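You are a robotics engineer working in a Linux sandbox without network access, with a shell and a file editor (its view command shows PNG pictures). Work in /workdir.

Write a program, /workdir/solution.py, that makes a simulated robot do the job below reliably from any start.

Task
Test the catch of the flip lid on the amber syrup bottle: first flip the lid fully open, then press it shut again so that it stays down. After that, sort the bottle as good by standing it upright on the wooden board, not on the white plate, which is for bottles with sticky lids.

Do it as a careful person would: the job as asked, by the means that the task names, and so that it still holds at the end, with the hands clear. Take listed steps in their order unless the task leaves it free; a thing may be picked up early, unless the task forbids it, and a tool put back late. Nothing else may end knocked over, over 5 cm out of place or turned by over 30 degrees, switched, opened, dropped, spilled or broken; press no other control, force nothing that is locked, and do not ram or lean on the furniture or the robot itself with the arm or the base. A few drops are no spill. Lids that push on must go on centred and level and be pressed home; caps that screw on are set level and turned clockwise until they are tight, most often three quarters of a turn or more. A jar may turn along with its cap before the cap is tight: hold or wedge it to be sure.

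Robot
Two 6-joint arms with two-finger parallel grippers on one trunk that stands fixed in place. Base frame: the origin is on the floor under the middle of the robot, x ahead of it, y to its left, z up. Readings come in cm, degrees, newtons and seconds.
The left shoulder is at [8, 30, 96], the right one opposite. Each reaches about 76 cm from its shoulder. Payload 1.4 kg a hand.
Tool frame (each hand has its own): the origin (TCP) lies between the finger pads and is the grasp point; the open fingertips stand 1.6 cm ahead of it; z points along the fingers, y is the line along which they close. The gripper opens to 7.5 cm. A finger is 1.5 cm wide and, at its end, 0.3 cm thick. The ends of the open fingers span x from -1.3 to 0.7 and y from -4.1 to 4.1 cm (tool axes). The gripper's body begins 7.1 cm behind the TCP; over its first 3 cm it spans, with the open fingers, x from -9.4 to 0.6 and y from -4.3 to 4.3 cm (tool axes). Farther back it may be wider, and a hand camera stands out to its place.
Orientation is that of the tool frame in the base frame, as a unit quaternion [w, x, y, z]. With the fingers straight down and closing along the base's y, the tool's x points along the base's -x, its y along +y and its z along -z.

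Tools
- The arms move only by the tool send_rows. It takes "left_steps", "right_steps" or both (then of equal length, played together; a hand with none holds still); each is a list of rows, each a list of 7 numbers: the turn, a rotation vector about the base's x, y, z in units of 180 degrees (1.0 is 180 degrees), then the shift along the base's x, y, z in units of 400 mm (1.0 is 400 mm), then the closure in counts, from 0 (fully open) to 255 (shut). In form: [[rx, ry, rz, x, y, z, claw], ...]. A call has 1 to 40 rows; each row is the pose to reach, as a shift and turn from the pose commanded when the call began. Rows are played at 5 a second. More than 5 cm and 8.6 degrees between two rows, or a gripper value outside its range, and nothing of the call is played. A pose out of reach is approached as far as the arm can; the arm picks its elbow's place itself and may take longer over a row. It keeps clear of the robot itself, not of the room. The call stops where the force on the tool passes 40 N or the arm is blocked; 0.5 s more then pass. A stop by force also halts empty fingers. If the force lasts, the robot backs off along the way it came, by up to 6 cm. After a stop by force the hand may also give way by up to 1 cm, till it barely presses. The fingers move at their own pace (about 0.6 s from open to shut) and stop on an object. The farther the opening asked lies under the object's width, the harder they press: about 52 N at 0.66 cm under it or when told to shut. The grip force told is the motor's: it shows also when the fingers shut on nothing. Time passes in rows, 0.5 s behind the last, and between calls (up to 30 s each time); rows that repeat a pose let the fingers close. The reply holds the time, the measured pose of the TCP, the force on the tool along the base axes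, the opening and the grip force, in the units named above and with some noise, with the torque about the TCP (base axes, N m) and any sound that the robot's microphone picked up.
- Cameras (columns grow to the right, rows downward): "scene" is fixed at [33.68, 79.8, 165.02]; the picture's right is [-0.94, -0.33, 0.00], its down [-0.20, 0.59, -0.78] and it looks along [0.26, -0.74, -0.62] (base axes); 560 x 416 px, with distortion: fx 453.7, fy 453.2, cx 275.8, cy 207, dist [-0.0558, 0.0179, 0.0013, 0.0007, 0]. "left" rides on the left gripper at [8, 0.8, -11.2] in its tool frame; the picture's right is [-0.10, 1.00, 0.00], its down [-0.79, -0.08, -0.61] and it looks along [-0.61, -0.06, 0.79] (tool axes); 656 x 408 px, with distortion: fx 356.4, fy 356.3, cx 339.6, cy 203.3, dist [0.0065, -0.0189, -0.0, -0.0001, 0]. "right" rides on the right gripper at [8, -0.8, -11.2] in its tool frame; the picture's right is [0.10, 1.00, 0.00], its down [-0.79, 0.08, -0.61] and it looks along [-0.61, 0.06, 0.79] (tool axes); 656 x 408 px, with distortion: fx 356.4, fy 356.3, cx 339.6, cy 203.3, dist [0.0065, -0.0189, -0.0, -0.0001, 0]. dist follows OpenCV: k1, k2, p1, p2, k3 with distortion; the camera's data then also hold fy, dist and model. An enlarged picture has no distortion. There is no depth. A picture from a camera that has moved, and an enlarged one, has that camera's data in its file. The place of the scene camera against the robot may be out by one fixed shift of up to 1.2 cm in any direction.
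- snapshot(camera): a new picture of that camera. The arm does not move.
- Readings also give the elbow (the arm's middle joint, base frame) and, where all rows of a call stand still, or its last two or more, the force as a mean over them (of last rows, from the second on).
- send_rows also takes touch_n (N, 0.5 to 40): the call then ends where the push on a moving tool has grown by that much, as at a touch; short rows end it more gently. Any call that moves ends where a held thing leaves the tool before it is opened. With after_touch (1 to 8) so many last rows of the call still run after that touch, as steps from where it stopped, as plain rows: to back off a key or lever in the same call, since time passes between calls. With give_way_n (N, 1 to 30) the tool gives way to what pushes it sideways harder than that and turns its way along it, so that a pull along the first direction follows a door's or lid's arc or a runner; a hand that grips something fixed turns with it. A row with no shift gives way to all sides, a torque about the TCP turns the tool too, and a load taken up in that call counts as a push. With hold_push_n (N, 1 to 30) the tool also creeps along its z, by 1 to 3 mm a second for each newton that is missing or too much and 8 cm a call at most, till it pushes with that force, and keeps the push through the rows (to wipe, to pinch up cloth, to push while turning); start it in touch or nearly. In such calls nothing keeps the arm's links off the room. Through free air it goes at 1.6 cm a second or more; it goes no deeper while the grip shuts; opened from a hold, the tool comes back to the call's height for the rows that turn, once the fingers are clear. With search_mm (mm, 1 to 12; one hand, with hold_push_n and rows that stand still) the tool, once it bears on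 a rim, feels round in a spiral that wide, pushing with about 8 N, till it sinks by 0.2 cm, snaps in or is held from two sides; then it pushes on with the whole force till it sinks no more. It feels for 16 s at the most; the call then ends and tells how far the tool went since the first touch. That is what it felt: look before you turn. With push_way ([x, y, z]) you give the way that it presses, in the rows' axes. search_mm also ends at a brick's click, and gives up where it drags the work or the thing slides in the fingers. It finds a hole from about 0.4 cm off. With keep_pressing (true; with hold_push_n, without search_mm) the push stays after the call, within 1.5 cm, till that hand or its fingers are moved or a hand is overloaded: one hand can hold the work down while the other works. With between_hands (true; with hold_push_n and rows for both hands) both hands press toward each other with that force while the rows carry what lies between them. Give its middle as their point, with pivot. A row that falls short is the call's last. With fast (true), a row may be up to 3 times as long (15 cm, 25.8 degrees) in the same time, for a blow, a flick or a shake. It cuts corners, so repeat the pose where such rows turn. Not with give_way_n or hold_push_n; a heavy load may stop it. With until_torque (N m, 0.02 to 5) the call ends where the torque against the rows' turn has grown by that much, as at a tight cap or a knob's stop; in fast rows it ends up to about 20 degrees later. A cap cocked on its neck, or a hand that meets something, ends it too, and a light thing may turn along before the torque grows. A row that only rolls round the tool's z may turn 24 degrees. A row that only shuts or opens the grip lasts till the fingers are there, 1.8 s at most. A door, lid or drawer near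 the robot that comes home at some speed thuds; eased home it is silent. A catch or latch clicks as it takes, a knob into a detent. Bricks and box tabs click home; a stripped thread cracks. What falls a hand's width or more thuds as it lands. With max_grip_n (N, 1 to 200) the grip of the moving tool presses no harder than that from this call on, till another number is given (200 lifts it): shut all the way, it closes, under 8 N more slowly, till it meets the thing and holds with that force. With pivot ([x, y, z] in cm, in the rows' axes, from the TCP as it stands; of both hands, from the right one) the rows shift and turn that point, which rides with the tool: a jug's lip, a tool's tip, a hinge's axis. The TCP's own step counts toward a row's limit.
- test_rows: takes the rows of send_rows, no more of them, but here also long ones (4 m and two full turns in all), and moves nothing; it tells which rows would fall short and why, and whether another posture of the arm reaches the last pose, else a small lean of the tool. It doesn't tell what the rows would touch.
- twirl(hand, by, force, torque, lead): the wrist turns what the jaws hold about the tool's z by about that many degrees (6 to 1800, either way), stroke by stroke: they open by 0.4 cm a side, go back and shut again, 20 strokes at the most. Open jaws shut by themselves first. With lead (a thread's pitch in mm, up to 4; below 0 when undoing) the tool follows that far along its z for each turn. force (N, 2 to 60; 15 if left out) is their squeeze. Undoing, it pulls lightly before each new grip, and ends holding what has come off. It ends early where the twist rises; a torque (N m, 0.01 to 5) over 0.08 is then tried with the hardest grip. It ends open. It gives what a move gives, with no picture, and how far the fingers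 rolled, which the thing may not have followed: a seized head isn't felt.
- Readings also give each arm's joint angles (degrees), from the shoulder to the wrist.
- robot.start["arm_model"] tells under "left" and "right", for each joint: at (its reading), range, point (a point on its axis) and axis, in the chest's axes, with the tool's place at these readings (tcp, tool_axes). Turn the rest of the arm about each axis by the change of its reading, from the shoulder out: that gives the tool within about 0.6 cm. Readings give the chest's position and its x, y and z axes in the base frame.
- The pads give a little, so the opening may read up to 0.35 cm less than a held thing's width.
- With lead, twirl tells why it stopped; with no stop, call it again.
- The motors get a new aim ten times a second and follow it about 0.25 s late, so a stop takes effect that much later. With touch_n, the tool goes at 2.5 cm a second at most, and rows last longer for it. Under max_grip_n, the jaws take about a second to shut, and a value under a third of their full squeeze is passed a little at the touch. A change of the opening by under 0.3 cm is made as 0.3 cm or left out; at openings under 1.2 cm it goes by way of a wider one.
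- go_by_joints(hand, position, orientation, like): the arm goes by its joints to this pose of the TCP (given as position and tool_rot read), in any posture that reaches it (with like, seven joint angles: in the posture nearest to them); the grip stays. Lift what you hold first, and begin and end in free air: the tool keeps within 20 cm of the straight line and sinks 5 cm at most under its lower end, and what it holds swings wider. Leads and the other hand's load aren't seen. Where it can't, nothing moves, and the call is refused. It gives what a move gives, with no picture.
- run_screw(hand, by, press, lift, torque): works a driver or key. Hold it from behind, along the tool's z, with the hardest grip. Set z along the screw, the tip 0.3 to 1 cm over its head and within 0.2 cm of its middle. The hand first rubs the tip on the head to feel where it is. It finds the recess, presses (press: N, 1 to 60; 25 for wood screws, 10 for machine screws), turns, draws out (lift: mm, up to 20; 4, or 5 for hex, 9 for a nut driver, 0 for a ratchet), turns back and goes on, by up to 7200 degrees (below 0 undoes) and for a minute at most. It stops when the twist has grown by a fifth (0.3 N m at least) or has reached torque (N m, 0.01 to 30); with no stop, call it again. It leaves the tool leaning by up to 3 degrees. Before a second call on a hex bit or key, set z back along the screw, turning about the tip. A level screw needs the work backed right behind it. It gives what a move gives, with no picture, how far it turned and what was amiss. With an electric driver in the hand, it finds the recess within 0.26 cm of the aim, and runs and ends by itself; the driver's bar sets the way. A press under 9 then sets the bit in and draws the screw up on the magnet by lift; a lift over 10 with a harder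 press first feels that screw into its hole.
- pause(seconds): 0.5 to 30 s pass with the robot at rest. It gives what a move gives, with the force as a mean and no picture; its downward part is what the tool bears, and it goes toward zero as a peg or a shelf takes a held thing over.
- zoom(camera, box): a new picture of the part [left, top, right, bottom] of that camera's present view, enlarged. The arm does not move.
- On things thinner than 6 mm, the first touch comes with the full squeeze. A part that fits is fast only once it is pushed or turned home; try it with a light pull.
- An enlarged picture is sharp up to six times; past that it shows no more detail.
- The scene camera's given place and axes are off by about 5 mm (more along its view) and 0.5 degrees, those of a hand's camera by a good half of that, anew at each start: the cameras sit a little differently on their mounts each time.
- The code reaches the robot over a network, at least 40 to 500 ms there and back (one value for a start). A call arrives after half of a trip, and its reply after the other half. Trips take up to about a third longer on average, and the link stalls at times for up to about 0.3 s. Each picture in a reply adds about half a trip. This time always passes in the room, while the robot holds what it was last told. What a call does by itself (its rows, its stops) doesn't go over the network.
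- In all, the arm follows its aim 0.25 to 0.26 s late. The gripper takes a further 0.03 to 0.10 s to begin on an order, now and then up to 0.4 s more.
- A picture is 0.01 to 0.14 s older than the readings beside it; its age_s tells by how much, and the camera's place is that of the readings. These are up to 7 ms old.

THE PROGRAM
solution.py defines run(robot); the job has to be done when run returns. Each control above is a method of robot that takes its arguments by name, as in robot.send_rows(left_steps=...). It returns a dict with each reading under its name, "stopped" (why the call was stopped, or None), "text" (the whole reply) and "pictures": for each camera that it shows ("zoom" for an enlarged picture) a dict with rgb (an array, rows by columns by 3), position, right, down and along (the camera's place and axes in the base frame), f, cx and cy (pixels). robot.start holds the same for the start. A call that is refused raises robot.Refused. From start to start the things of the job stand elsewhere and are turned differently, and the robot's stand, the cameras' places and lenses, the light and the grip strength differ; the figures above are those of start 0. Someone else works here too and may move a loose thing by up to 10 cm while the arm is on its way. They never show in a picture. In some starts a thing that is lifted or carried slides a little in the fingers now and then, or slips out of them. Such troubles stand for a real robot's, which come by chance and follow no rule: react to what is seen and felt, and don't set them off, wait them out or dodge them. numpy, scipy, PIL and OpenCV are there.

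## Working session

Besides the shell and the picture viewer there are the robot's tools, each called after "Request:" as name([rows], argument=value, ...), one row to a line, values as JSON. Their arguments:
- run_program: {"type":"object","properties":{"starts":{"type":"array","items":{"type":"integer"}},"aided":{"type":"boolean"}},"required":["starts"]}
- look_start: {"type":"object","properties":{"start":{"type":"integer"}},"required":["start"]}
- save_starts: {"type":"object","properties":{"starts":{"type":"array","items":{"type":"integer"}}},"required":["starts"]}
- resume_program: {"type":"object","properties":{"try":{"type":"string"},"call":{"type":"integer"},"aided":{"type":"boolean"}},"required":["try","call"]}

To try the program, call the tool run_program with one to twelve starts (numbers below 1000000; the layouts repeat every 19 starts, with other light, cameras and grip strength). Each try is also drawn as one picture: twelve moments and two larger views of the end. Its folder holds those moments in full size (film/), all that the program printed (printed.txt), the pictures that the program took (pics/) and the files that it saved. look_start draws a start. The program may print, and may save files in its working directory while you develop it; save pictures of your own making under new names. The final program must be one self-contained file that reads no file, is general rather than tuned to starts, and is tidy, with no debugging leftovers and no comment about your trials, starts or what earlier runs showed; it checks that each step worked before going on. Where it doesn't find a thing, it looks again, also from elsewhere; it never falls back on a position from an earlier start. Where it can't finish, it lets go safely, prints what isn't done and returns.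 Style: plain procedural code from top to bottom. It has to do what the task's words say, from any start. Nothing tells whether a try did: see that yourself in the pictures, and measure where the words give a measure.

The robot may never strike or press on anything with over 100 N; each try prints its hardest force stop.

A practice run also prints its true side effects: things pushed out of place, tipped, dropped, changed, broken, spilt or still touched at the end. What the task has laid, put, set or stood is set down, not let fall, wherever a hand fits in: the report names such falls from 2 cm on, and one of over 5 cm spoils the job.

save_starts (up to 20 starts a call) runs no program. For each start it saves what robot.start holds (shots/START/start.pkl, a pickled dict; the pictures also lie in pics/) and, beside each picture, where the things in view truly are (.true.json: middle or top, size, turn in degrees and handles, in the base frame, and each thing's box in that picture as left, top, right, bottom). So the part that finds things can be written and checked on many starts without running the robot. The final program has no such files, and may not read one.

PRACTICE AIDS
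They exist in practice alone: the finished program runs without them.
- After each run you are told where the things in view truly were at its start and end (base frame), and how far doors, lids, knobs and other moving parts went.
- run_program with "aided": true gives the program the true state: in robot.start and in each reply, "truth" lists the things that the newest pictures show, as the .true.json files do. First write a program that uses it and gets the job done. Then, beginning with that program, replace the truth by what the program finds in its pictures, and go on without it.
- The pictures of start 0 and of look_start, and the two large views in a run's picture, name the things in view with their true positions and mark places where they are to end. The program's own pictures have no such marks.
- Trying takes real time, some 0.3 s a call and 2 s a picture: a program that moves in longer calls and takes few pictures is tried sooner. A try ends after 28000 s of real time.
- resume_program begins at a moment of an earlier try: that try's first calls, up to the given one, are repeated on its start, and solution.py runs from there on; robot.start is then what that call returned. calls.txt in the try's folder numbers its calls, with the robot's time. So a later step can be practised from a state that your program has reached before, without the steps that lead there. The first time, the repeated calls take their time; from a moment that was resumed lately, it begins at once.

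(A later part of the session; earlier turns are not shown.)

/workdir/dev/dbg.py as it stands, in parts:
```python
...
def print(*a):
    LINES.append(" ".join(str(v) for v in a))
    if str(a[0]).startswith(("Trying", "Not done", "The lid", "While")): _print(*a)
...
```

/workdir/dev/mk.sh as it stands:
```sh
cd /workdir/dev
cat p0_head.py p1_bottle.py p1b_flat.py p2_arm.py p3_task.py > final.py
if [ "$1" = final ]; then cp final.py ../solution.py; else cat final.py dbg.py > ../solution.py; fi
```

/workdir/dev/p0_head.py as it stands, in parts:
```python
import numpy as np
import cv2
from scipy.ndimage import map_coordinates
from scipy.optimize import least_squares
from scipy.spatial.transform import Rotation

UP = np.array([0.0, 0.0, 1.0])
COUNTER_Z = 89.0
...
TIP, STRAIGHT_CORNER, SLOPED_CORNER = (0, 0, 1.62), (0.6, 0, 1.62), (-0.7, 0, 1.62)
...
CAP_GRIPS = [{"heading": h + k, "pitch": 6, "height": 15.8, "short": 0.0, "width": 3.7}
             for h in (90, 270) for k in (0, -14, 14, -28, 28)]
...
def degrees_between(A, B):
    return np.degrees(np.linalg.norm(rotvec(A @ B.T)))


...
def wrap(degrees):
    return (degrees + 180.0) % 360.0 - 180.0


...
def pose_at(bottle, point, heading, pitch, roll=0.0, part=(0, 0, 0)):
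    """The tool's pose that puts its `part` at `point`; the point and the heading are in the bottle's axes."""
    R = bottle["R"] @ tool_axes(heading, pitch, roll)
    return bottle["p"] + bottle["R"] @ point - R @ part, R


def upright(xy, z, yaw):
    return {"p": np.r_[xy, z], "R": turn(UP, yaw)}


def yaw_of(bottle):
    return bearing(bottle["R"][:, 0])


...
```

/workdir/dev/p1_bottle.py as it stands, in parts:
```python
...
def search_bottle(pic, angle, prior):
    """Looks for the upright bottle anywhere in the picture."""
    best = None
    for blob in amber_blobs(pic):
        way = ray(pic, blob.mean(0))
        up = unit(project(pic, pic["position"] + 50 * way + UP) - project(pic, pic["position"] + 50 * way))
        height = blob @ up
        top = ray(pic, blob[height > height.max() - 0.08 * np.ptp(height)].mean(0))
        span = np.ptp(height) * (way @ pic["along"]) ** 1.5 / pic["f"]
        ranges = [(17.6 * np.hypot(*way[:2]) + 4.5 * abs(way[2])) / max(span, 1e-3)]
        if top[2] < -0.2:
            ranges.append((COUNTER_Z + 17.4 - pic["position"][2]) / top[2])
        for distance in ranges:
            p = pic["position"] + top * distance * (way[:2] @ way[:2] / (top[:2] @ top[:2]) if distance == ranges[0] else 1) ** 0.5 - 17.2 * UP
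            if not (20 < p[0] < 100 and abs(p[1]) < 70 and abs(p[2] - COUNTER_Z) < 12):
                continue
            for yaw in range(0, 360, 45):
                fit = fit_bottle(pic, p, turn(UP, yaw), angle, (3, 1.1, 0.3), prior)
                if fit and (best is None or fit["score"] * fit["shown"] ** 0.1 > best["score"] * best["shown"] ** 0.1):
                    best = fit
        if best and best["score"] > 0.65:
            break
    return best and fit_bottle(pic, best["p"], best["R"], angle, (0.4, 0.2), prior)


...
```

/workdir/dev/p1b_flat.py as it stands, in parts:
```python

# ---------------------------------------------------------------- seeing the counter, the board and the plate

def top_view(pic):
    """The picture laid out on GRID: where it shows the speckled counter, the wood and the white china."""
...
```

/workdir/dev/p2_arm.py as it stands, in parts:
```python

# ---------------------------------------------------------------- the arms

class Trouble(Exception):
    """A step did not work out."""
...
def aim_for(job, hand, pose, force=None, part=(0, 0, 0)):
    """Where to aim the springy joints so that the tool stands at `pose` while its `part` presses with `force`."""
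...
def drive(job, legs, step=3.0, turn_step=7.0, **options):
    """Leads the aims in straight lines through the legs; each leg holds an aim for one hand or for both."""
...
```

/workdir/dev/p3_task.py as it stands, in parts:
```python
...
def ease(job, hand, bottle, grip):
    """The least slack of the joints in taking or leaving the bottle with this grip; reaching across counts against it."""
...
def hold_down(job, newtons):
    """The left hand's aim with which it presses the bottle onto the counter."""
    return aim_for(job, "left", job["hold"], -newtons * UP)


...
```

```bash
cd /workdir/dev; cat p3_task.py; cat dbg.py
```

```text
# ---------------------------------------------------------------- overlooking the counter

def overlook(job, camera):
    """The standing bottle, the board and the plate, as far as one camera shows them."""
    pic = picture(job, camera)
    eye, bottle = pic["position"], None
    fit = search_bottle(pic, job["lid"], standing(eye, COUNTER_Z + 0.5, 4.0 if camera in SIDE else 0.7, 1.5))
    if sound(fit):
        xy = (eye + swing(fit["R"][:, 2], UP) @ (fit["p"] - eye))[:2] if camera in SIDE else fit["p"][:2]
        bottle = dict(upright(xy, ground(job, xy), yaw_of(fit)), sure=fit["score"] > 0.76 and fit["shown"] > 0.8)
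        pic = levelled(pic, fit, bottle["p"]) if camera in SIDE else pic
    elif camera in SIDE:
        return {}
    view = top_view(pic)
    return {"bottle": bottle, "board": find_flat(view, "board"), "plate": find_flat(view, "plate")}


def survey(job):
    """Finds the bottle, the board and the plate: with the scene camera, else with the hands', also from other places."""
    found = {}
    for inward in (0, -12, 14):
        for hand in SIDE:
            park(job, hand, inward)
        for camera in ("scene", "right", "left"):
            for name, thing in overlook(job, camera).items():
                if thing and (name not in found or thing["sure"] and not found[name]["sure"]):
                    found[name] = thing
            if len(found) == 3 and found["bottle"]["sure"] and found["board"]["sure"]:
                break
        if "bottle" in found and "board" in found:
            job["board"], job["plate"] = found["board"], found.get("plate", job["plate"])
            xy = found["bottle"]["p"][:2]
            return upright(xy, ground(job, xy), yaw_of(found["bottle"]))
    raise Trouble("the board is not to be seen" if "bottle" in found else "the bottle is not to be seen standing")


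def ground(job, xy):
    return COUNTER_Z + BOARD_HEIGHT * bool(job["board"] and outside(job["board"], xy) < -1)


def clearance(job, xy):
    return np.min([outside(flat, xy) for flat in (job["board"], job["plate"]) if flat], axis=0)


def work_spot(job):
    """A place on the bare counter where both hands can work on the bottle."""
    x, y = np.moveaxis(GRID, -1, 0)
    spots = GRID[(x >= min(max(46, job["edge"] + 9), 52)) & (x <= 53) & (y <= 4) & (np.hypot(x - 6, y - 30) < 62)]
    return spots[np.argmin(np.maximum(11 - clearance(job, spots), 0) ** 2 + np.linalg.norm(spots - WORK_SPOT, axis=1))]


def work_yaw(xy):
    """The bottle's yaw at which the left hand can hold it while the right one gets at its lid."""
    return (outward("left", xy) + outward("right", xy)) / 2 - 73


def ready_for_test(job, bottle):
    xy = bottle["p"][:2]
    return (np.linalg.norm(xy - work_spot(job)) < 7 and clearance(job, xy) > 4.5
            and -10 < wrap(yaw_of(bottle) - work_yaw(xy)) < 12 and ease(job, "left", bottle, STEADYING_GRIP) > 8)


def check_way(job, way):
    """Makes sure that neither the board nor the plate has come to lie on these places."""
    view = top_view(picture(job, "scene"))
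    for flat in (find_flat(view, "board"), find_flat(view, "plate")):
        if flat and np.any(outside(flat, way) < np.minimum(5, clearance(job, way) - 4)):
            raise Trouble(f"the {flat['name']} lies in the way now")


def board_beside(job, camera, bottle):
    """Finds the board in a picture that is first brought in line with the bottle's known place."""
    pic = picture(job, camera)
    fit = fit_near(job, pic, bottle, 7, near(bottle, 3.0, 4.0))
    return fit and find_flat(top_view(levelled(pic, fit, bottle["p"])), "board")


def watch_board(job, hand, bottle):
    """Looks at the board around the bottle with a free hand's camera, else with the scene camera."""
    base = shoulder(hand, COUNTER_Z + 25)
    heading = bearing(bottle["p"] - base)
    move(job, hand, [(base + 33 * level(heading), tool_axes(heading, 58))])
    return board_beside(job, hand, bottle) or board_beside(job, "scene", bottle)


# ---------------------------------------------------------------- moving the bottle

def grip_poses(bottle, grip):
    """The hand's poses for a first look at the bottle, for a close look, and for gripping it."""
    heading, height = grip["heading"], grip["height"]
    return [pose_at(bottle, z * UP - back * level(heading), heading, pitch)
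            for back, z, pitch in ((15, 13, 42), (7.5, height + 0.3, grip["pitch"]), (grip["short"], height, grip["pitch"]))]


def ease(job, hand, bottle, grip):
    """The least slack of the joints in taking or leaving the bottle with this grip; reaching across counts against it."""
    view, close, hold = grip_poses(bottle, grip)
    least = 3 * (SIDE[hand] * view[0][1] + 16)
    for pose in (hold, raised(hold, 5), close, view, aloft(hand, view)):
        if least > 0:
            least = min(least, slack(job, hand, pose))
    return least


def plan_shift(job, bottle, xy):
    """The hand, the grip and the bottle's pose at `xy` with which it is turned as nearly as can be for the test."""
    plans = []
    for hand in SIDE:
        for grip in BODY_GRIPS + [grip for grip in CAP_GRIPS if job["lid"] is not None or grip["heading"] < 180]:
            taking = ease(job, hand, bottle, grip)
            for off in sorted(range(-180, 180, 10), key=abs) if taking > 4 else ():
                goal = upright(xy, COUNTER_Z, work_yaw(xy) + off)
                if abs(wrap(yaw_of(goal) + grip["heading"] - outward(hand, xy))) < 70 and ease(job, hand, goal, grip) > 14:
                    cost = (off != 0) * (30 + max(abs(off), 50) / 2) + 3 * max(20 - taking, 0)
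                    cost += (grip in CAP_GRIPS) * (8 + abs(grip["heading"] % 180 - 90) / 10) + 10 * job["tried"].count((hand, grip))
                    plans.append((cost, hand, grip, goal))
                    break
    if not plans:
        raise Trouble("neither hand can grip the bottle where it stands")
    return min(plans, key=lambda plan: plan[0])[1:]


def sight(job, hand, bottle, grip):
    """Takes the first look at the bottle that is to be gripped."""
    seen = look(job, hand, bottle)
    there = upright(seen["p"][:2], ground(job, seen["p"][:2]), yaw_of(seen))
    if np.linalg.norm(there["p"] - bottle["p"]) > 6 or degrees_between(there["R"], bottle["R"]) > 20 or ease(job, hand, there, grip) < 2:
        job["bottle"] = there
        raise Trouble("the bottle stands elsewhere now")
    return seen


def take(job, hand, bottle, grip):
    """Grips the standing bottle and returns where it is."""
    view = grip_poses(bottle, grip)[0]
    move(job, hand, [aloft(hand, view), view])
    seen = sight(job, hand, bottle, grip)
    for second_time in (False, True):
        settle(job, hand, grip_poses(seen, grip)[1], within=0.3, step=2.0)
        closer = look_close(job, hand, picture(job, hand), seen, 1.6, near(seen, (0.4, 0.4, 1.5), 0.7))
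        if closer or second_time:
            break
        move(job, hand, [grip_poses(seen, grip)[0]])
        seen = sight(job, hand, bottle, grip)
    seen = closer or seen
    settle(job, hand, grip_poses(seen, grip)[2], within=0.25, step=1.0)
    set_gap(job, hand, 0)
    job["gap"] = job["reply"][hand + "_finger_gap"]
    if not -0.6 < job["gap"] - grip["width"] < 0.8:
        raise Trouble("the fingers have missed the bottle")
    return seen


def hold_up(job, hand, pose):
    """Raises the bottle to this pose of the hand, with brief extra pulls against the joints' friction."""
    for extra in (1.2, 1.9, 2.6, 3.3, 4.0, 4.0):
        if job["reply"][hand + "_finger_gap"] < job["gap"] - 0.11:
            raise Trouble("the bottle has slid in the fingers")
        if tool_pose(job, hand)[0][2] > pose[0][2] - 0.6:
            return
        drive(job, [{hand: aim_for(job, hand, pose, (WEIGHT + more) * UP)} for more in (extra, extra, extra, 0)], step=0.9)
    raise Trouble("the bottle does not come up")


def carry(job, hand, start, goal):
    """Lifts the bottle to one pose of the hand and carries it to another, keeping the sagging arm to its way."""
    hold_up(job, hand, start)
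    n = steps_between(start, goal, 5, 30)
    for k in range(1, n + 1):
        pose = blend(start, goal, k / n)
        move(job, hand, [pose], WEIGHT * UP, step=1.3, turn_step=5)
        miss, (shift, twist) = pose[0] - tool_pose(job, hand)[0], job["trim"][hand]
        if np.linalg.norm(miss[:2]) > 2.2:
            raise Trouble("the bottle is caught on something")
        job["trim"][hand] = np.clip(shift + 0.4 * miss, -0.8, 0.8), twist
        hold_up(job, hand, raised(pose, -1.0 if k == n else 0.0))


def set_down(job, hand, pose):
    """Lowers the bottle until it stands."""
    drive(job, [{hand: aim_for(job, hand, pose, force * UP)} for force in (WEIGHT, 0.0, -1.5)], step=0.6)


def let_go(job, hand):
    """Takes the load off the arm and opens the fingers gently."""
    move(job, hand, [tool_pose(job, hand)], step=1.0)
    set_gap(job, hand, job["reply"][hand + "_finger_gap"] + 0.7)
    set_gap(job, hand, 7.5)


def draw_back(job, hand):
    """Takes fingers that point at the bottle from the side straight back from it."""
    p, R = tool_pose(job, hand)
    back = p - 7 * level(bearing(R[:, 2])) + 1.5 * UP, R
    if R[2, 2] > -0.5 and (abs(R[2, 1]) < 0.5 or slack(job, hand, back) > 5):
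        move(job, hand, [back], step=1.5)


def rise(job, hand):
    p, R = tool_pose(job, hand)
    if R[2, 2] > -0.75:
        travel(job, hand, aloft(hand, (p - 4 * level(bearing(R[:, 2])), R)))


def shift_bottle(job, bottle):
    """Stands the bottle on the work spot, turned so that the hands can get at its lid, or more nearly so."""
    hand, grip, goal = plan_shift(job, bottle, work_spot(job))
    job["tried"].append((hand, grip))
    seen = take(job, hand, bottle, grip)
    way = np.linspace(bottle["p"][:2], goal["p"][:2], 12)
    check_way(job, way)
    height = HOVER + BOARD_HEIGHT * (clearance(job, way).min() < 6.5)
    goal = upright(goal["p"][:2], COUNTER_Z + seen["p"][2] - bottle["p"][2], yaw_of(goal) + np.clip(wrap(yaw_of(seen) - yaw_of(bottle)), -6, 6))
    start, end = grip_poses(seen, grip)[2], grip_poses(goal, grip)[2]
    carry(job, hand, raised(start, COUNTER_Z + height - bottle["p"][2]), raised(end, height))
    set_down(job, hand, end)
    let_go(job, hand)
    draw_back(job, hand)
    rise(job, hand)
    job["tried"].clear()


# ---------------------------------------------------------------- the lid

def hold_down(job, newtons):
    """The left hand's aim with which it presses the bottle onto the counter."""
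    return aim_for(job, "left", job["hold"], -newtons * UP)


def look_at_lid(job, bottle, view, reach=1.5):
    """Measures the held bottle and its lid with the right hand's camera."""
    open_fingers(job, "right")
    poses = [pose_at(bottle, view[0], view[1] - less, 0, 90, SLOPED_CORNER) for less in (0, 4, 8)]
    settle(job, "right", max(poses, key=lambda pose: min(slack(job, "right", pose), 7)), within=0.25, step=2.0)
    pic = picture(job, "right")
    pic["cover"] = np.zeros_like(pic["dark"])  # from here the left gripper lies behind the bottle's outline
    seen = look_close(job, "right", pic, bottle, reach, near(bottle, 3.0, reach))
    if not seen:
        raise Trouble("the bottle is not to be seen in the left hand")
    return seen


def pop_lid(job, bottle):
    """Sets the shut fingertips against the collar, under the tab, and lifts harder each time until the catch gives."""
    set_gap(job, "right", 0)
    settle(job, "right", pose_at(bottle, (0, -2.7, 15.85), 125, 0, 90, SLOPED_CORNER), within=0.12, step=1.0)
    inward = 3 * bottle["R"][:, 1]
    touch, under = (pose_at(bottle, (0, -1.84, z), 125, 0, 90, SLOPED_CORNER) for z in (15.85, 16.55))
    move(job, "right", [touch, touch], inward, SLOPED_CORNER, step=0.5)
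    job["lid"] = None

    def lifting(newtons):
        return {"left": hold_down(job, newtons + 2), "right": aim_for(job, "right", under, inward + newtons * UP, SLOPED_CORNER)}

    drive(job, [lifting(4)], step=0.7)
    for newtons in (7, 9, 11, 13, 15.5, 18, 21, 24, 27, 31):
        if tool_pose(job, "right")[0][2] > under[0][2] + 2:
            break
        drive(job, [lifting(newtons), lifting(newtons), lifting(4)], step=1.5)
    drive(job, [{"left": hold_down(job, 6), "right": aim_for(job, "right", pose_at(bottle, (1, -5, 20.5), 125, 5, 90, TIP))}], step=1.5)


def swing_open(job, bottle):
    """Follows the lid round its hinge with the fingertips and presses it against its stop."""
    set_gap(job, "right", 0)
    front, *arc, stop = (pose_at(bottle, (0, y, z), 122, 15, 90, TIP) for y, z in
                         ((-3.3, 17.9), (-1.8, 17.9), (-0.6, 18.7), (0.9, 19.4), (2.5, 19.6), (3.9, 19.3), (4.7, 18.4)))
    settle(job, "right", front, step=1.5)
    move(job, "right", arc + [stop], step=0.5)
    move(job, "right", [stop, stop], -2 * UP, TIP, step=0.5)
    move(job, "right", [pose_at(bottle, point, 135, 10, 90, TIP) for point in ((0.8, 4.7, 21), (6, 0, 21))], step=1.5)


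def swing_shut(job, bottle):
    """Reaches under the open lid from the side, sweeps it over with the fingers' straight edge and lays it down."""
    set_gap(job, "right", 0)
    side, *arc, down = (pose_at(bottle, point, 145, 10, 90, STRAIGHT_CORNER) for point in
                        ((4.8, 3, 15), (-0.3, 6.1, 15), (-0.3, 6.1, 17), (-0.5, 5.5, 18.6), (-0.8, 4, 19.1), (-0.9, -0.3, 19.1), (-0.9, -0.6, 18)))
    settle(job, "right", side, within=0.2, step=1.5)
    move(job, "right", arc, step=0.6)
    move(job, "right", [down], -2 * UP, STRAIGHT_CORNER, step=0.6)


def press_shut(job, bottle):
    """Presses on the front of the lid, harder each time until the catch clicks."""
    over, on = (pose_at(bottle, (-1.1, -0.6, z), 130, 8, 90, STRAIGHT_CORNER) for z in (19.2, 17.9))
    settle(job, "right", over, within=0.25, step=1.0)

    def pressing(newtons):
        return {"right": aim_for(job, "right", on, -newtons * UP, (0, 0, 0.5))}

    drive(job, [pressing(3)], step=0.6)
    for newtons in (6, 9, 12, 15, 18, 22, 26, 30, 35):
        if job["clicked"]:
            break
        drive(job, [pressing(newtons), pressing(newtons), pressing(3)], step=1.5)
    move(job, "right", [over, pose_at(bottle, (4, -4, 19.5), 135, 5, 90, TIP)], step=1.5)


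def open_lid(job, bottle):
    """Flips the lid open, until a look from the side shows it at its stop."""
    bottle = look_at_lid(job, bottle, BESIDE)
    for _ in range(3):
        if bottle["lid"] < 14:
            bottle = look_at_lid(job, bottle, FRONT)
            pop_lid(job, bottle)
        bottle = look_at_lid(job, bottle, FRONT)
        swing_open(job, bottle)
        bottle = look_at_lid(job, bottle, BESIDE)
        if bottle["lid"] >= 140:
            job["opened"] = True
            return bottle
    raise Trouble("the lid does not open fully")


def shut_lid(job, bottle):
    """Presses the open lid shut; it has to click and to stay down."""
    job["clicked"] = False
    swing_shut(job, bottle)
    press_shut(job, bottle)
    bottle = look_at_lid(job, bottle, BESIDE)
    if not job["clicked"] or bottle["lid"] > 12:
        raise Trouble("the lid does not stay shut")
    job["lid"], job["tested"] = 0.0, True
    move(job, "right", [pose_at(bottle, *FAR, 0, 90, SLOPED_CORNER)])


def test_lid(job, bottle):
    """With the left hand holding the bottle down, flips the lid fully open and presses it shut again."""
    bottle = take(job, "left", bottle, STEADYING_GRIP)
    job["hold"] = tool_pose(job, "left")
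    drive(job, [{"left": hold_down(job, 6)}], step=0.7)
    bottle = look_at_lid(job, bottle, FAR, 4)
    shut_lid(job, open_lid(job, bottle))
    park(job, "right")
    let_go(job, "left")
    draw_back(job, "left")
    rise(job, "left")


# ---------------------------------------------------------------- the board

def place_on_board(job, hand, grip, z):
    """How the bottle is to stand on the board: as near its middle as the arm reaches with ease."""
    toward = level(outward(hand, job["board"]["xy"]))[:2]
    for short in np.arange(0, 12, 1.0):
        goal = upright(job["board"]["xy"] - short * toward, z, bearing(toward) - grip["heading"])
        if outside(job["board"], goal["p"][:2]) < -4.5 and ease(job, hand, goal, grip) > 12:
            return goal
    raise Trouble("the board is out of reach")


def stand_on_board(job, hand, bottle, grip):
    """Carries the bottle over the middle of the board, sets it down, and sees whether it stands well."""
    other, top = "right" if hand == "left" else "left", COUNTER_Z + BOARD_HEIGHT
    seen = take(job, hand, bottle, grip)
    here = raised(grip_poses(seen, grip)[2], top + HOVER - bottle["p"][2])
    for _ in range(4):
        goal = place_on_board(job, hand, grip, top + seen["p"][2] - bottle["p"][2])
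        end = grip_poses(goal, grip)[2]
        carry(job, hand, here, raised(end, HOVER))
        here, last = raised(end, HOVER), job["board"]
        hanging = np.r_[goal["p"][:2], top] + tool_pose(job, hand)[0] - end[0]
        job["board"] = watch_board(job, other, dict(goal, p=hanging)) or last
        if np.linalg.norm(job["board"]["xy"] - last["xy"]) < 2.5:
            break
    set_down(job, hand, end)
    let_go(job, hand)
    draw_back(job, hand)
    move(job, hand, [grip_poses(goal, grip)[0]])
    seen = look(job, hand, goal)
    rise(job, hand)
    park(job, hand)
    job["board"] = watch_board(job, other, dict(seen, p=np.r_[seen["p"][:2], top])) or job["board"]
    park(job, other)
    job["sorted"] = outside(job["board"], seen["p"][:2]) < -4


# ---------------------------------------------------------------- the job

def begin(robot):
    """Notes what is known at the start, and raises the hands above the counter."""
    job = {"robot": robot, "reply": robot.start, "aim": {hand: read_pose(robot.start, hand) for hand in SIDE},
           "trim": {hand: (np.zeros(3), np.eye(3)) for hand in SIDE}, "lean": {hand: np.eye(3) for hand in SIDE},
           "claw": {hand: 0 for hand in SIDE}, "tried": [], "bottle": None, "board": None, "plate": None,
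           "lid": 0.0, "opened": False, "clicked": False, "tested": False, "sorted": False}
    job["mount"] = {hand: mount_error(robot.start["pictures"][hand], *job["aim"][hand]) for hand in SIDE}
    job["edge"] = np.median([front_edge(top_view(pic)) for pic in robot.start["pictures"].values()])
    drive(job, [{hand: (np.array([27, 30 * side, COUNTER_Z + 14]), tool_axes(0, 70)) for hand, side in SIDE.items()}])
    return job


def clear_of_edges(job, hand):
    """Takes the held bottle to the nearest place that is wholly on the counter or wholly on the board."""
    p, R = tool_pose(job, hand)
    spots = GRID[(clearance(job, GRID) > 5) | (outside(job["board"], GRID) < -5)]
    spot = spots[np.argmin(np.linalg.norm(spots - p[:2], axis=1))]
    if np.linalg.norm(spot - p[:2]) > 1:
        move(job, hand, [(np.r_[spot, p[2]], R)], WEIGHT * UP, step=1.0)


def feel_down(job, hand):
    """Lets the held bottle sink until it stands."""
    for _ in range(4):
        pose = tool_pose(job, hand)
        move(job, hand, [pose], -1.5 * UP, step=0.6)
        if tool_pose(job, hand)[0][2] > pose[0][2] - 0.4:
            return


def back_off(job):
    """After a mishap: lets the bottle stand, and takes both hands away from it."""
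    for hand in ("right", "left"):
        holding = job["claw"][hand] == 255 and job["reply"][hand + "_finger_gap"] > 2.7
        release = (clear_of_edges, feel_down, let_go, open_fingers) if holding else ()
        for step in release + (draw_back, rise, open_fingers, park):
            try:
                step(job, hand)
            except (Trouble, job["robot"].Refused) as trouble:
                print("While backing off:", trouble)


def next_step(job):
    bottle = survey(job)
    bottle, job["bottle"] = job["bottle"] or bottle, None
    hand, grip = ("left", BODY_GRIPS[0]) if job["board"]["xy"][1] > -4 else ("right", CAP_GRIPS[0])
    if not job["tested"] and ready_for_test(job, bottle):
        test_lid(job, bottle)
    elif job["tested"] and ease(job, hand, bottle, grip) > 10:
        stand_on_board(job, hand, bottle, grip)
    else:
        shift_bottle(job, bottle)


def run(robot):
    job = begin(robot)
    for _ in range(24):
        try:
            next_step(job)
        except (Trouble, robot.Refused) as trouble:
            print("Trying again:", trouble)
            back_off(job)
        if job["sorted"]:
            print("The lid was flipped open and pressed shut, and the bottle stands on the board.")
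            return
    print("Not done:", ", ".join(text for key, text in (("opened", "opening the lid"), ("tested", "shutting the lid"),
                                                        ("sorted", "standing the bottle on the board")) if not job[key]))


import pickle, traceback
np.set_printoptions(precision=2, suppress=True, linewidth=200)
LOG, MOVES, DEPTH, STATE, LINES = [], [], [0], {}, []
_print = print
def print(*a):
    LINES.append(" ".join(str(v) for v in a))
    if str(a[0]).startswith(("Trying", "Not done", "The lid", "While")): _print(*a)
def _truth(job):
    for t in job["reply"].get("truth", []): STATE[t["name"]] = t
    l, b = STATE.get("cane syrup bottle flip lid"), STATE.get("cane syrup bottle")
    return f"lid {l and l['now']} b {b and (b['centre'], b['yaw'], b['tilt'])}" if b else ""
def _short(x):
    if isinstance(x, dict) and "p" in x:
        return f"{x['p']} yaw {yaw_of(x):.0f} up {np.degrees(x['R'][:2, 2]).round(1)} " + " ".join(f"{k} {x[k]:.2f}" for k in ("score", "shown", "edges", "lid") if k in x)
    if isinstance(x, dict) and "xy" in x: return f"{x['name']} {x['xy']} {x['yaw']} {x['sure']}"
    if isinstance(x, tuple): return " ".join(_short(v) for v in x)
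    return str(x)
def _wrap(name):
    f = globals()[name]
    def g(job, *a, **k):
        print(" " * DEPTH[0] + f"> {name} t={job['reply']['time']}"); DEPTH[0] += 1
        try: out = f(job, *a, **k)
        finally: DEPTH[0] -= 1
        extra = ""
        if name in ("look", "look_close"): extra = f"lean {np.degrees(rotvec(job['lean'][a[0]]))}"
        if name == "survey": extra = f"{_short(job['board'])} {_short(job['plate'])} edge {job['edge']}"
        if out is not None: print(" " * DEPTH[0] + f"< {name}", _short(out), extra)
        return out
    globals()[name] = g
for _n in "survey plan_shift take look look_close check_way carry clear_of_edges feel_down set_down pop_lid swing_open swing_shut press_shut watch_board back_off place_on_board".split(): _wrap(_n)
_drive = drive
def drive(job, legs, **kw):
    try: _drive(job, legs, **kw)
    finally:
        r = job["reply"]; MOVES.append((list(legs[0]), dict(job["aim"]), {k: v for k, v in r.items() if k != "pictures"}))
        extra = [l for l in r["text"].split("\n") if not l.startswith(("left_", "right_", "time", "chest", "left joints", "right joints", "stops so far"))]
        for hand in legs[0]:
            p, R = read_pose(r, hand)
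            print(" " * DEPTH[0] + f". {hand[0]} {p} lag {job['aim'][hand][0] - p} F {r[hand + '_ft_force']} g {r[hand + '_finger_gap']}", _truth(job), extra or "")
_move = move
def move(job, hand, poses, *a, **k):
    _move(job, hand, poses, *a, **k)
    if traceback.extract_stack()[-2].name == "carry": print(" " * DEPTH[0] + "miss", poses[-1][0] - tool_pose(job, hand)[0], "to board %.1f" % outside(job["board"], poses[-1][0][:2]))
_picture = picture
def picture(job, camera):
    pic = _picture(job, camera)
    LOG.append({"camera": camera, "pic": {k: v for k, v in pic.items() if k not in ("amber", "dark", "cover", "planes", "evidence")}, "fit": None, "lid": job["lid"],
                "reply": {k: v for k, v in job["reply"].items() if k != "pictures"}, "who": traceback.extract_stack()[-2].name})
    print(" " * DEPTH[0] + f"picture {len(LOG) - 1} {camera}")
    return pic
_fit_bottle = fit_bottle
def fit_bottle(pic, p, R, *a):
    fit = _fit_bottle(pic, p, R, *a)
    LOG[-1]["fit"] = fit; LOG[-1].setdefault("guess", (p, R))
    return fit
_run = run
def run(robot):
    try: _run(robot)
    finally:
        open("dbg.txt", "w").write("\n".join(LINES) + "\n")
        pickle.dump(LOG, open("log.pkl", "wb")); pickle.dump((robot.start["arm_model"], robot.start["chest position"], MOVES), open("moves.pkl", "wb"))
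```

```bash
cd /workdir/dev; mkdir -p old021 && cp p0_head.py p1_bottle.py p1b_flat.py p2_arm.py p3_task.py old021/; bash mk.sh final; python3 -m pyflakes final.py 2>&1 | head; awk 'length > 128 {print FILENAME": "FNR": "length": "$0}' p0_head.py p1_bottle.py p1b_flat.py p2_arm.py p3_task.py
python3 - <<'E'
import ast,re
s=open('final.py').read()
t=ast.parse(s)
names=[]
for n in t.body:
    if isinstance(n,(ast.FunctionDef,ast.ClassDef)): names.append(n.name)
    elif isinstance(n,ast.Assign):
        for x in ast.walk(n.targets[0]):
            if isinstance(x,ast.Name): names.append(x.id)
    elif isinstance(n,(ast.Import,ast.ImportFrom)):
        names+= [a.asname or a.name for a in n.names]
for n in names:
    if len(re.findall(r'\b'+n+r'\b',s))<2: print('unused',n)
for f in ast.walk(t):
    if isinstance(f,ast.FunctionDef):
        used={x.id for x in ast.walk(f) if isinstance(x,ast.Name) and isinstance(x.ctx,ast.Load)}
        for a in f.args.args:
            if a.arg not in used: print('unused arg',f.name,a.arg)
        for x in ast.walk(f):
            if isinstance(x,ast.Name) and isinstance(x.ctx,ast.Store) and x.id not in used and x.id!='_': print('unused var',f.name,x.id)
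E
```

```text
python3.13: No module named pyflakes
p1_bottle.py: 152: 130:     match = cv2.matchTemplate(np.pad(pic["evidence"], m)[y:y + h + 2 * m, x:x + w + 2 * m], image[y:y + h, x:x + w], cv2.TM_CCORR)
p1_bottle.py: 210: 131:     return {"p": p, "R": R, "score": score, "shown": shown, "edges": (support / (support + 0.4)) @ in_sight / (in_sight.sum() + 5)}
p1_bottle.py: 245: 143:             p = pic["position"] + top * distance * (way[:2] @ way[:2] / (top[:2] @ top[:2]) if distance == ranges[0] else 1) ** 0.5 - 17.2 * UP
p2_arm.py: 158: 136:     outer = [(0.6, y, z) for z, y in ((1.5, 4.04), (1, 4.14), (0.5, 4.23), (0, 4.32), (-0.5, 4.4), (-1, 4.5), (-1.5, 4.68), (-2, 4.89))]
p2_arm.py: 192: 129:     return dict(pic, position=pivot + R @ (pic["position"] - pivot), **{way: R @ pic[way] for way in ("right", "down", "along")})
p3_task.py: 117: 132:                     cost += (grip in CAP_GRIPS) * (8 + abs(grip["heading"] % 180 - 90) / 10) + 10 * job["tried"].count((hand, grip))
p3_task.py: 129: 137:     if np.linalg.norm(there["p"] - bottle["p"]) > 6 or degrees_between(there["R"], bottle["R"]) > 20 or ease(job, hand, there, grip) < 2:
p3_task.py: 215: 144:     goal = upright(goal["p"][:2], COUNTER_Z + seen["p"][2] - bottle["p"][2], yaw_of(goal) + np.clip(wrap(yaw_of(seen) - yaw_of(bottle)), -6, 6))
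p3_task.py: 255: 129:         return {"left": hold_down(job, newtons + 2), "right": aim_for(job, "right", under, inward + newtons * UP, SLOPED_CORNER)}
p3_task.py: 262: 136:     drive(job, [{"left": hold_down(job, 6), "right": aim_for(job, "right", pose_at(bottle, (1, -5, 20.5), 125, 5, 90, TIP))}], step=1.5)
p3_task.py: 280: 147:                         ((4.8, 3, 15), (-0.3, 6.1, 15), (-0.3, 6.1, 17), (-0.5, 5.5, 18.6), (-0.8, 4, 19.1), (-0.9, -0.3, 19.1), (-0.9, -0.6, 18)))
unused least_squares
unused run
```

```bash
cd /workdir/dev; python3 - <<'E'
def rep(fn, pairs):
    s=open(fn).read()
    for a,b in pairs:
        assert s.count(a)==1,(fn,a,s.count(a))
        s=s.replace(a,b)
    open(fn,'w').write(s)
rep('p0_head.py',[
('import numpy as np\nimport cv2\nfrom scipy.ndimage import map_coordinates\nfrom scipy.optimize import least_squares\n',
 '''"""Tests the catch of the syrup bottle's flip lid, then stands the bottle on the wooden board.

The bottle is found by fitting a model of it to the pictures. It is first stood where both hands can reach it. The left
hand holds it down while the right one flips the lid open and presses it shut. Then it is carried to the board.
"""
import cv2
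import numpy as np
from scipy.ndimage import map_coordinates
''')])
rep('p1_bottle.py',[
('''    match = cv2.matchTemplate(np.pad(pic["evidence"], m)[y:y + h + 2 * m, x:x + w + 2 * m], image[y:y + h, x:x + w], cv2.TM_CCORR)
''','''    around = np.pad(pic["evidence"], m)[y:y + h + 2 * m, x:x + w + 2 * m]
    match = cv2.matchTemplate(around, image[y:y + h, x:x + w], cv2.TM_CCORR)
'''),
('''    return {"p": p, "R": R, "score": score, "shown": shown, "edges": (support / (support + 0.4)) @ in_sight / (in_sight.sum() + 5)}
''','''    edges = (support / (support + 0.4)) @ in_sight / (in_sight.sum() + 5)
    return {"p": p, "R": R, "score": score, "shown": shown, "edges": edges}
'''),
('''        ranges = [(17.6 * np.hypot(*way[:2]) + 4.5 * abs(way[2])) / max(span, 1e-3)]
''','''        by_size = (17.6 * np.hypot(*way[:2]) + 4.5 * abs(way[2])) / max(span, 1e-3)
        ranges = [by_size * np.hypot(*way[:2]) / np.hypot(*top[:2])]
'''),
('''            p = pic["position"] + top * distance * (way[:2] @ way[:2] / (top[:2] @ top[:2]) if distance == ranges[0] else 1) ** 0.5 - 17.2 * UP
''','''            p = pic["position"] + top * distance - 17.2 * UP
''')])
rep('p1b_flat.py',[('\n# ---------------------------------------------------------------- seeing the counter','\n\n# ---------------------------------------------------------------- seeing the counter')])
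rep('p2_arm.py',[
('\n# ---------------------------------------------------------------- the arms','\n\n# ---------------------------------------------------------------- the arms'),
('''    outer = [(0.6, y, z) for z, y in ((1.5, 4.04), (1, 4.14), (0.5, 4.23), (0, 4.32), (-0.5, 4.4), (-1, 4.5), (-1.5, 4.68), (-2, 4.89))]
''','''    outer = [(0.6, y, 1.5 - 0.5 * k) for k, y in enumerate((4.04, 4.14, 4.23, 4.32, 4.4, 4.5, 4.68, 4.89))]
'''),
('''    return dict(pic, position=pivot + R @ (pic["position"] - pivot), **{way: R @ pic[way] for way in ("right", "down", "along")})
''','''    axes = {way: R @ pic[way] for way in ("right", "down", "along")}
    return dict(pic, position=pivot + R @ (pic["position"] - pivot), **axes)
''')])
rep('p3_task.py',[
('''                    cost = (off != 0) * (30 + max(abs(off), 50) / 2) + 3 * max(20 - taking, 0)
                    cost += (grip in CAP_GRIPS) * (8 + abs(grip["heading"] % 180 - 90) / 10) + 10 * job["tried"].count((hand, grip))
''','''                    cost = (off != 0) * (30 + max(abs(off), 50) / 2) + 3 * max(20 - taking, 0)
                    cost += (grip in CAP_GRIPS) * (8 + abs(grip["heading"] % 180 - 90) / 10)
                    cost += 10 * job["tried"].count((hand, grip))
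'''),
('''    if np.linalg.norm(there["p"] - bottle["p"]) > 6 or degrees_between(there["R"], bottle["R"]) > 20 or ease(job, hand, there, grip) < 2:
''','''    moved = np.linalg.norm(there["p"] - bottle["p"]) > 6 or degrees_between(there["R"], bottle["R"]) > 20
    if moved or ease(job, hand, there, grip) < 2:
'''),
('''    goal = upright(goal["p"][:2], COUNTER_Z + seen["p"][2] - bottle["p"][2], yaw_of(goal) + np.clip(wrap(yaw_of(seen) - yaw_of(bottle)), -6, 6))
''','''    yaw = yaw_of(goal) + np.clip(wrap(yaw_of(seen) - yaw_of(bottle)), -6, 6)
    goal = upright(goal["p"][:2], COUNTER_Z + seen["p"][2] - bottle["p"][2], yaw)
'''),
('''        return {"left": hold_down(job, newtons + 2), "right": aim_for(job, "right", under, inward + newtons * UP, SLOPED_CORNER)}
''','''        return {"left": hold_down(job, newtons + 2),
                "right": aim_for(job, "right", under, inward + newtons * UP, SLOPED_CORNER)}
'''),
('''    drive(job, [{"left": hold_down(job, 6), "right": aim_for(job, "right", pose_at(bottle, (1, -5, 20.5), 125, 5, 90, TIP))}], step=1.5)
''','''    away = pose_at(bottle, (1, -5, 20.5), 125, 5, 90, TIP)
    drive(job, [{"left": hold_down(job, 6), "right": aim_for(job, "right", away)}], step=1.5)
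'''),
('''                        ((4.8, 3, 15), (-0.3, 6.1, 15), (-0.3, 6.1, 17), (-0.5, 5.5, 18.6), (-0.8, 4, 19.1), (-0.9, -0.3, 19.1), (-0.9, -0.6, 18)))
''','''                        ((4.8, 3, 15), (-0.3, 6.1, 15), (-0.3, 6.1, 17), (-0.5, 5.5, 18.6), (-0.8, 4, 19.1),
                         (-0.9, -0.3, 19.1), (-0.9, -0.6, 18)))
''')])
E
bash mk.sh final; cd /workdir; python3 -c "import ast;ast.parse(open('solution.py').read())"; python3 -c "import solution; print('ok')"; grep -n "^# ----" -B3 solution.py | head -60; grep -n "open(\|pickle\|truth" solution.py; wc solution.py; awk '{ if (length>m) m=length } END {print m}' solution.py; rm -rf __pycache__
```

```text
ok
43-FAR, FRONT, BESIDE = ((2.5, -9, 16.5), 125), ((1, -4.5, 16.5), 125), ((6, -2, 18), 146)
44-
45-
46:# ---------------------------------------------------------------- geometry
--
135-    return map_coordinates(image, [pixels[..., 1], pixels[..., 0]], order=1, cval=outside)
136-
137-
138:# ---------------------------------------------------------------- seeing the bottle
--
400-    return angles[np.argmax([(evidence * painted(pic, lid_solids(p, R, angle))).sum() for angle in angles])]
401-
402-
403:# ---------------------------------------------------------------- seeing the counter, the board and the plate
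--
454-    return GRID[np.argmax(cv2.blur(share, (1, 9)).ravel() > 0.3 * np.percentile(share, 85)), 0, 0]
455-
456-
457:# ---------------------------------------------------------------- the arms
--
606-        travel(job, hand, pose)
607-
608-
609:# ---------------------------------------------------------------- the hands' cameras
--
695-    return fit and righted(job, hand, pic, fit)
696-
697-
698:# ---------------------------------------------------------------- overlooking the counter
--
780-    return board_beside(job, hand, bottle) or board_beside(job, "scene", bottle)
781-
782-
783:# ---------------------------------------------------------------- moving the bottle
--
920-    job["tried"].clear()
921-
922-
923:# ---------------------------------------------------------------- the lid
--
1041-    rise(job, "left")
1042-
1043-
1044:# ---------------------------------------------------------------- the board
--
1079-    job["sorted"] = outside(job["board"], seen["p"][:2]) < -4
1080-
1081-
1082:# ---------------------------------------------------------------- the job
965:def swing_open(job, bottle):
1011:        swing_open(job, bottle)
 1150  7376 54094 solution.py
125
```

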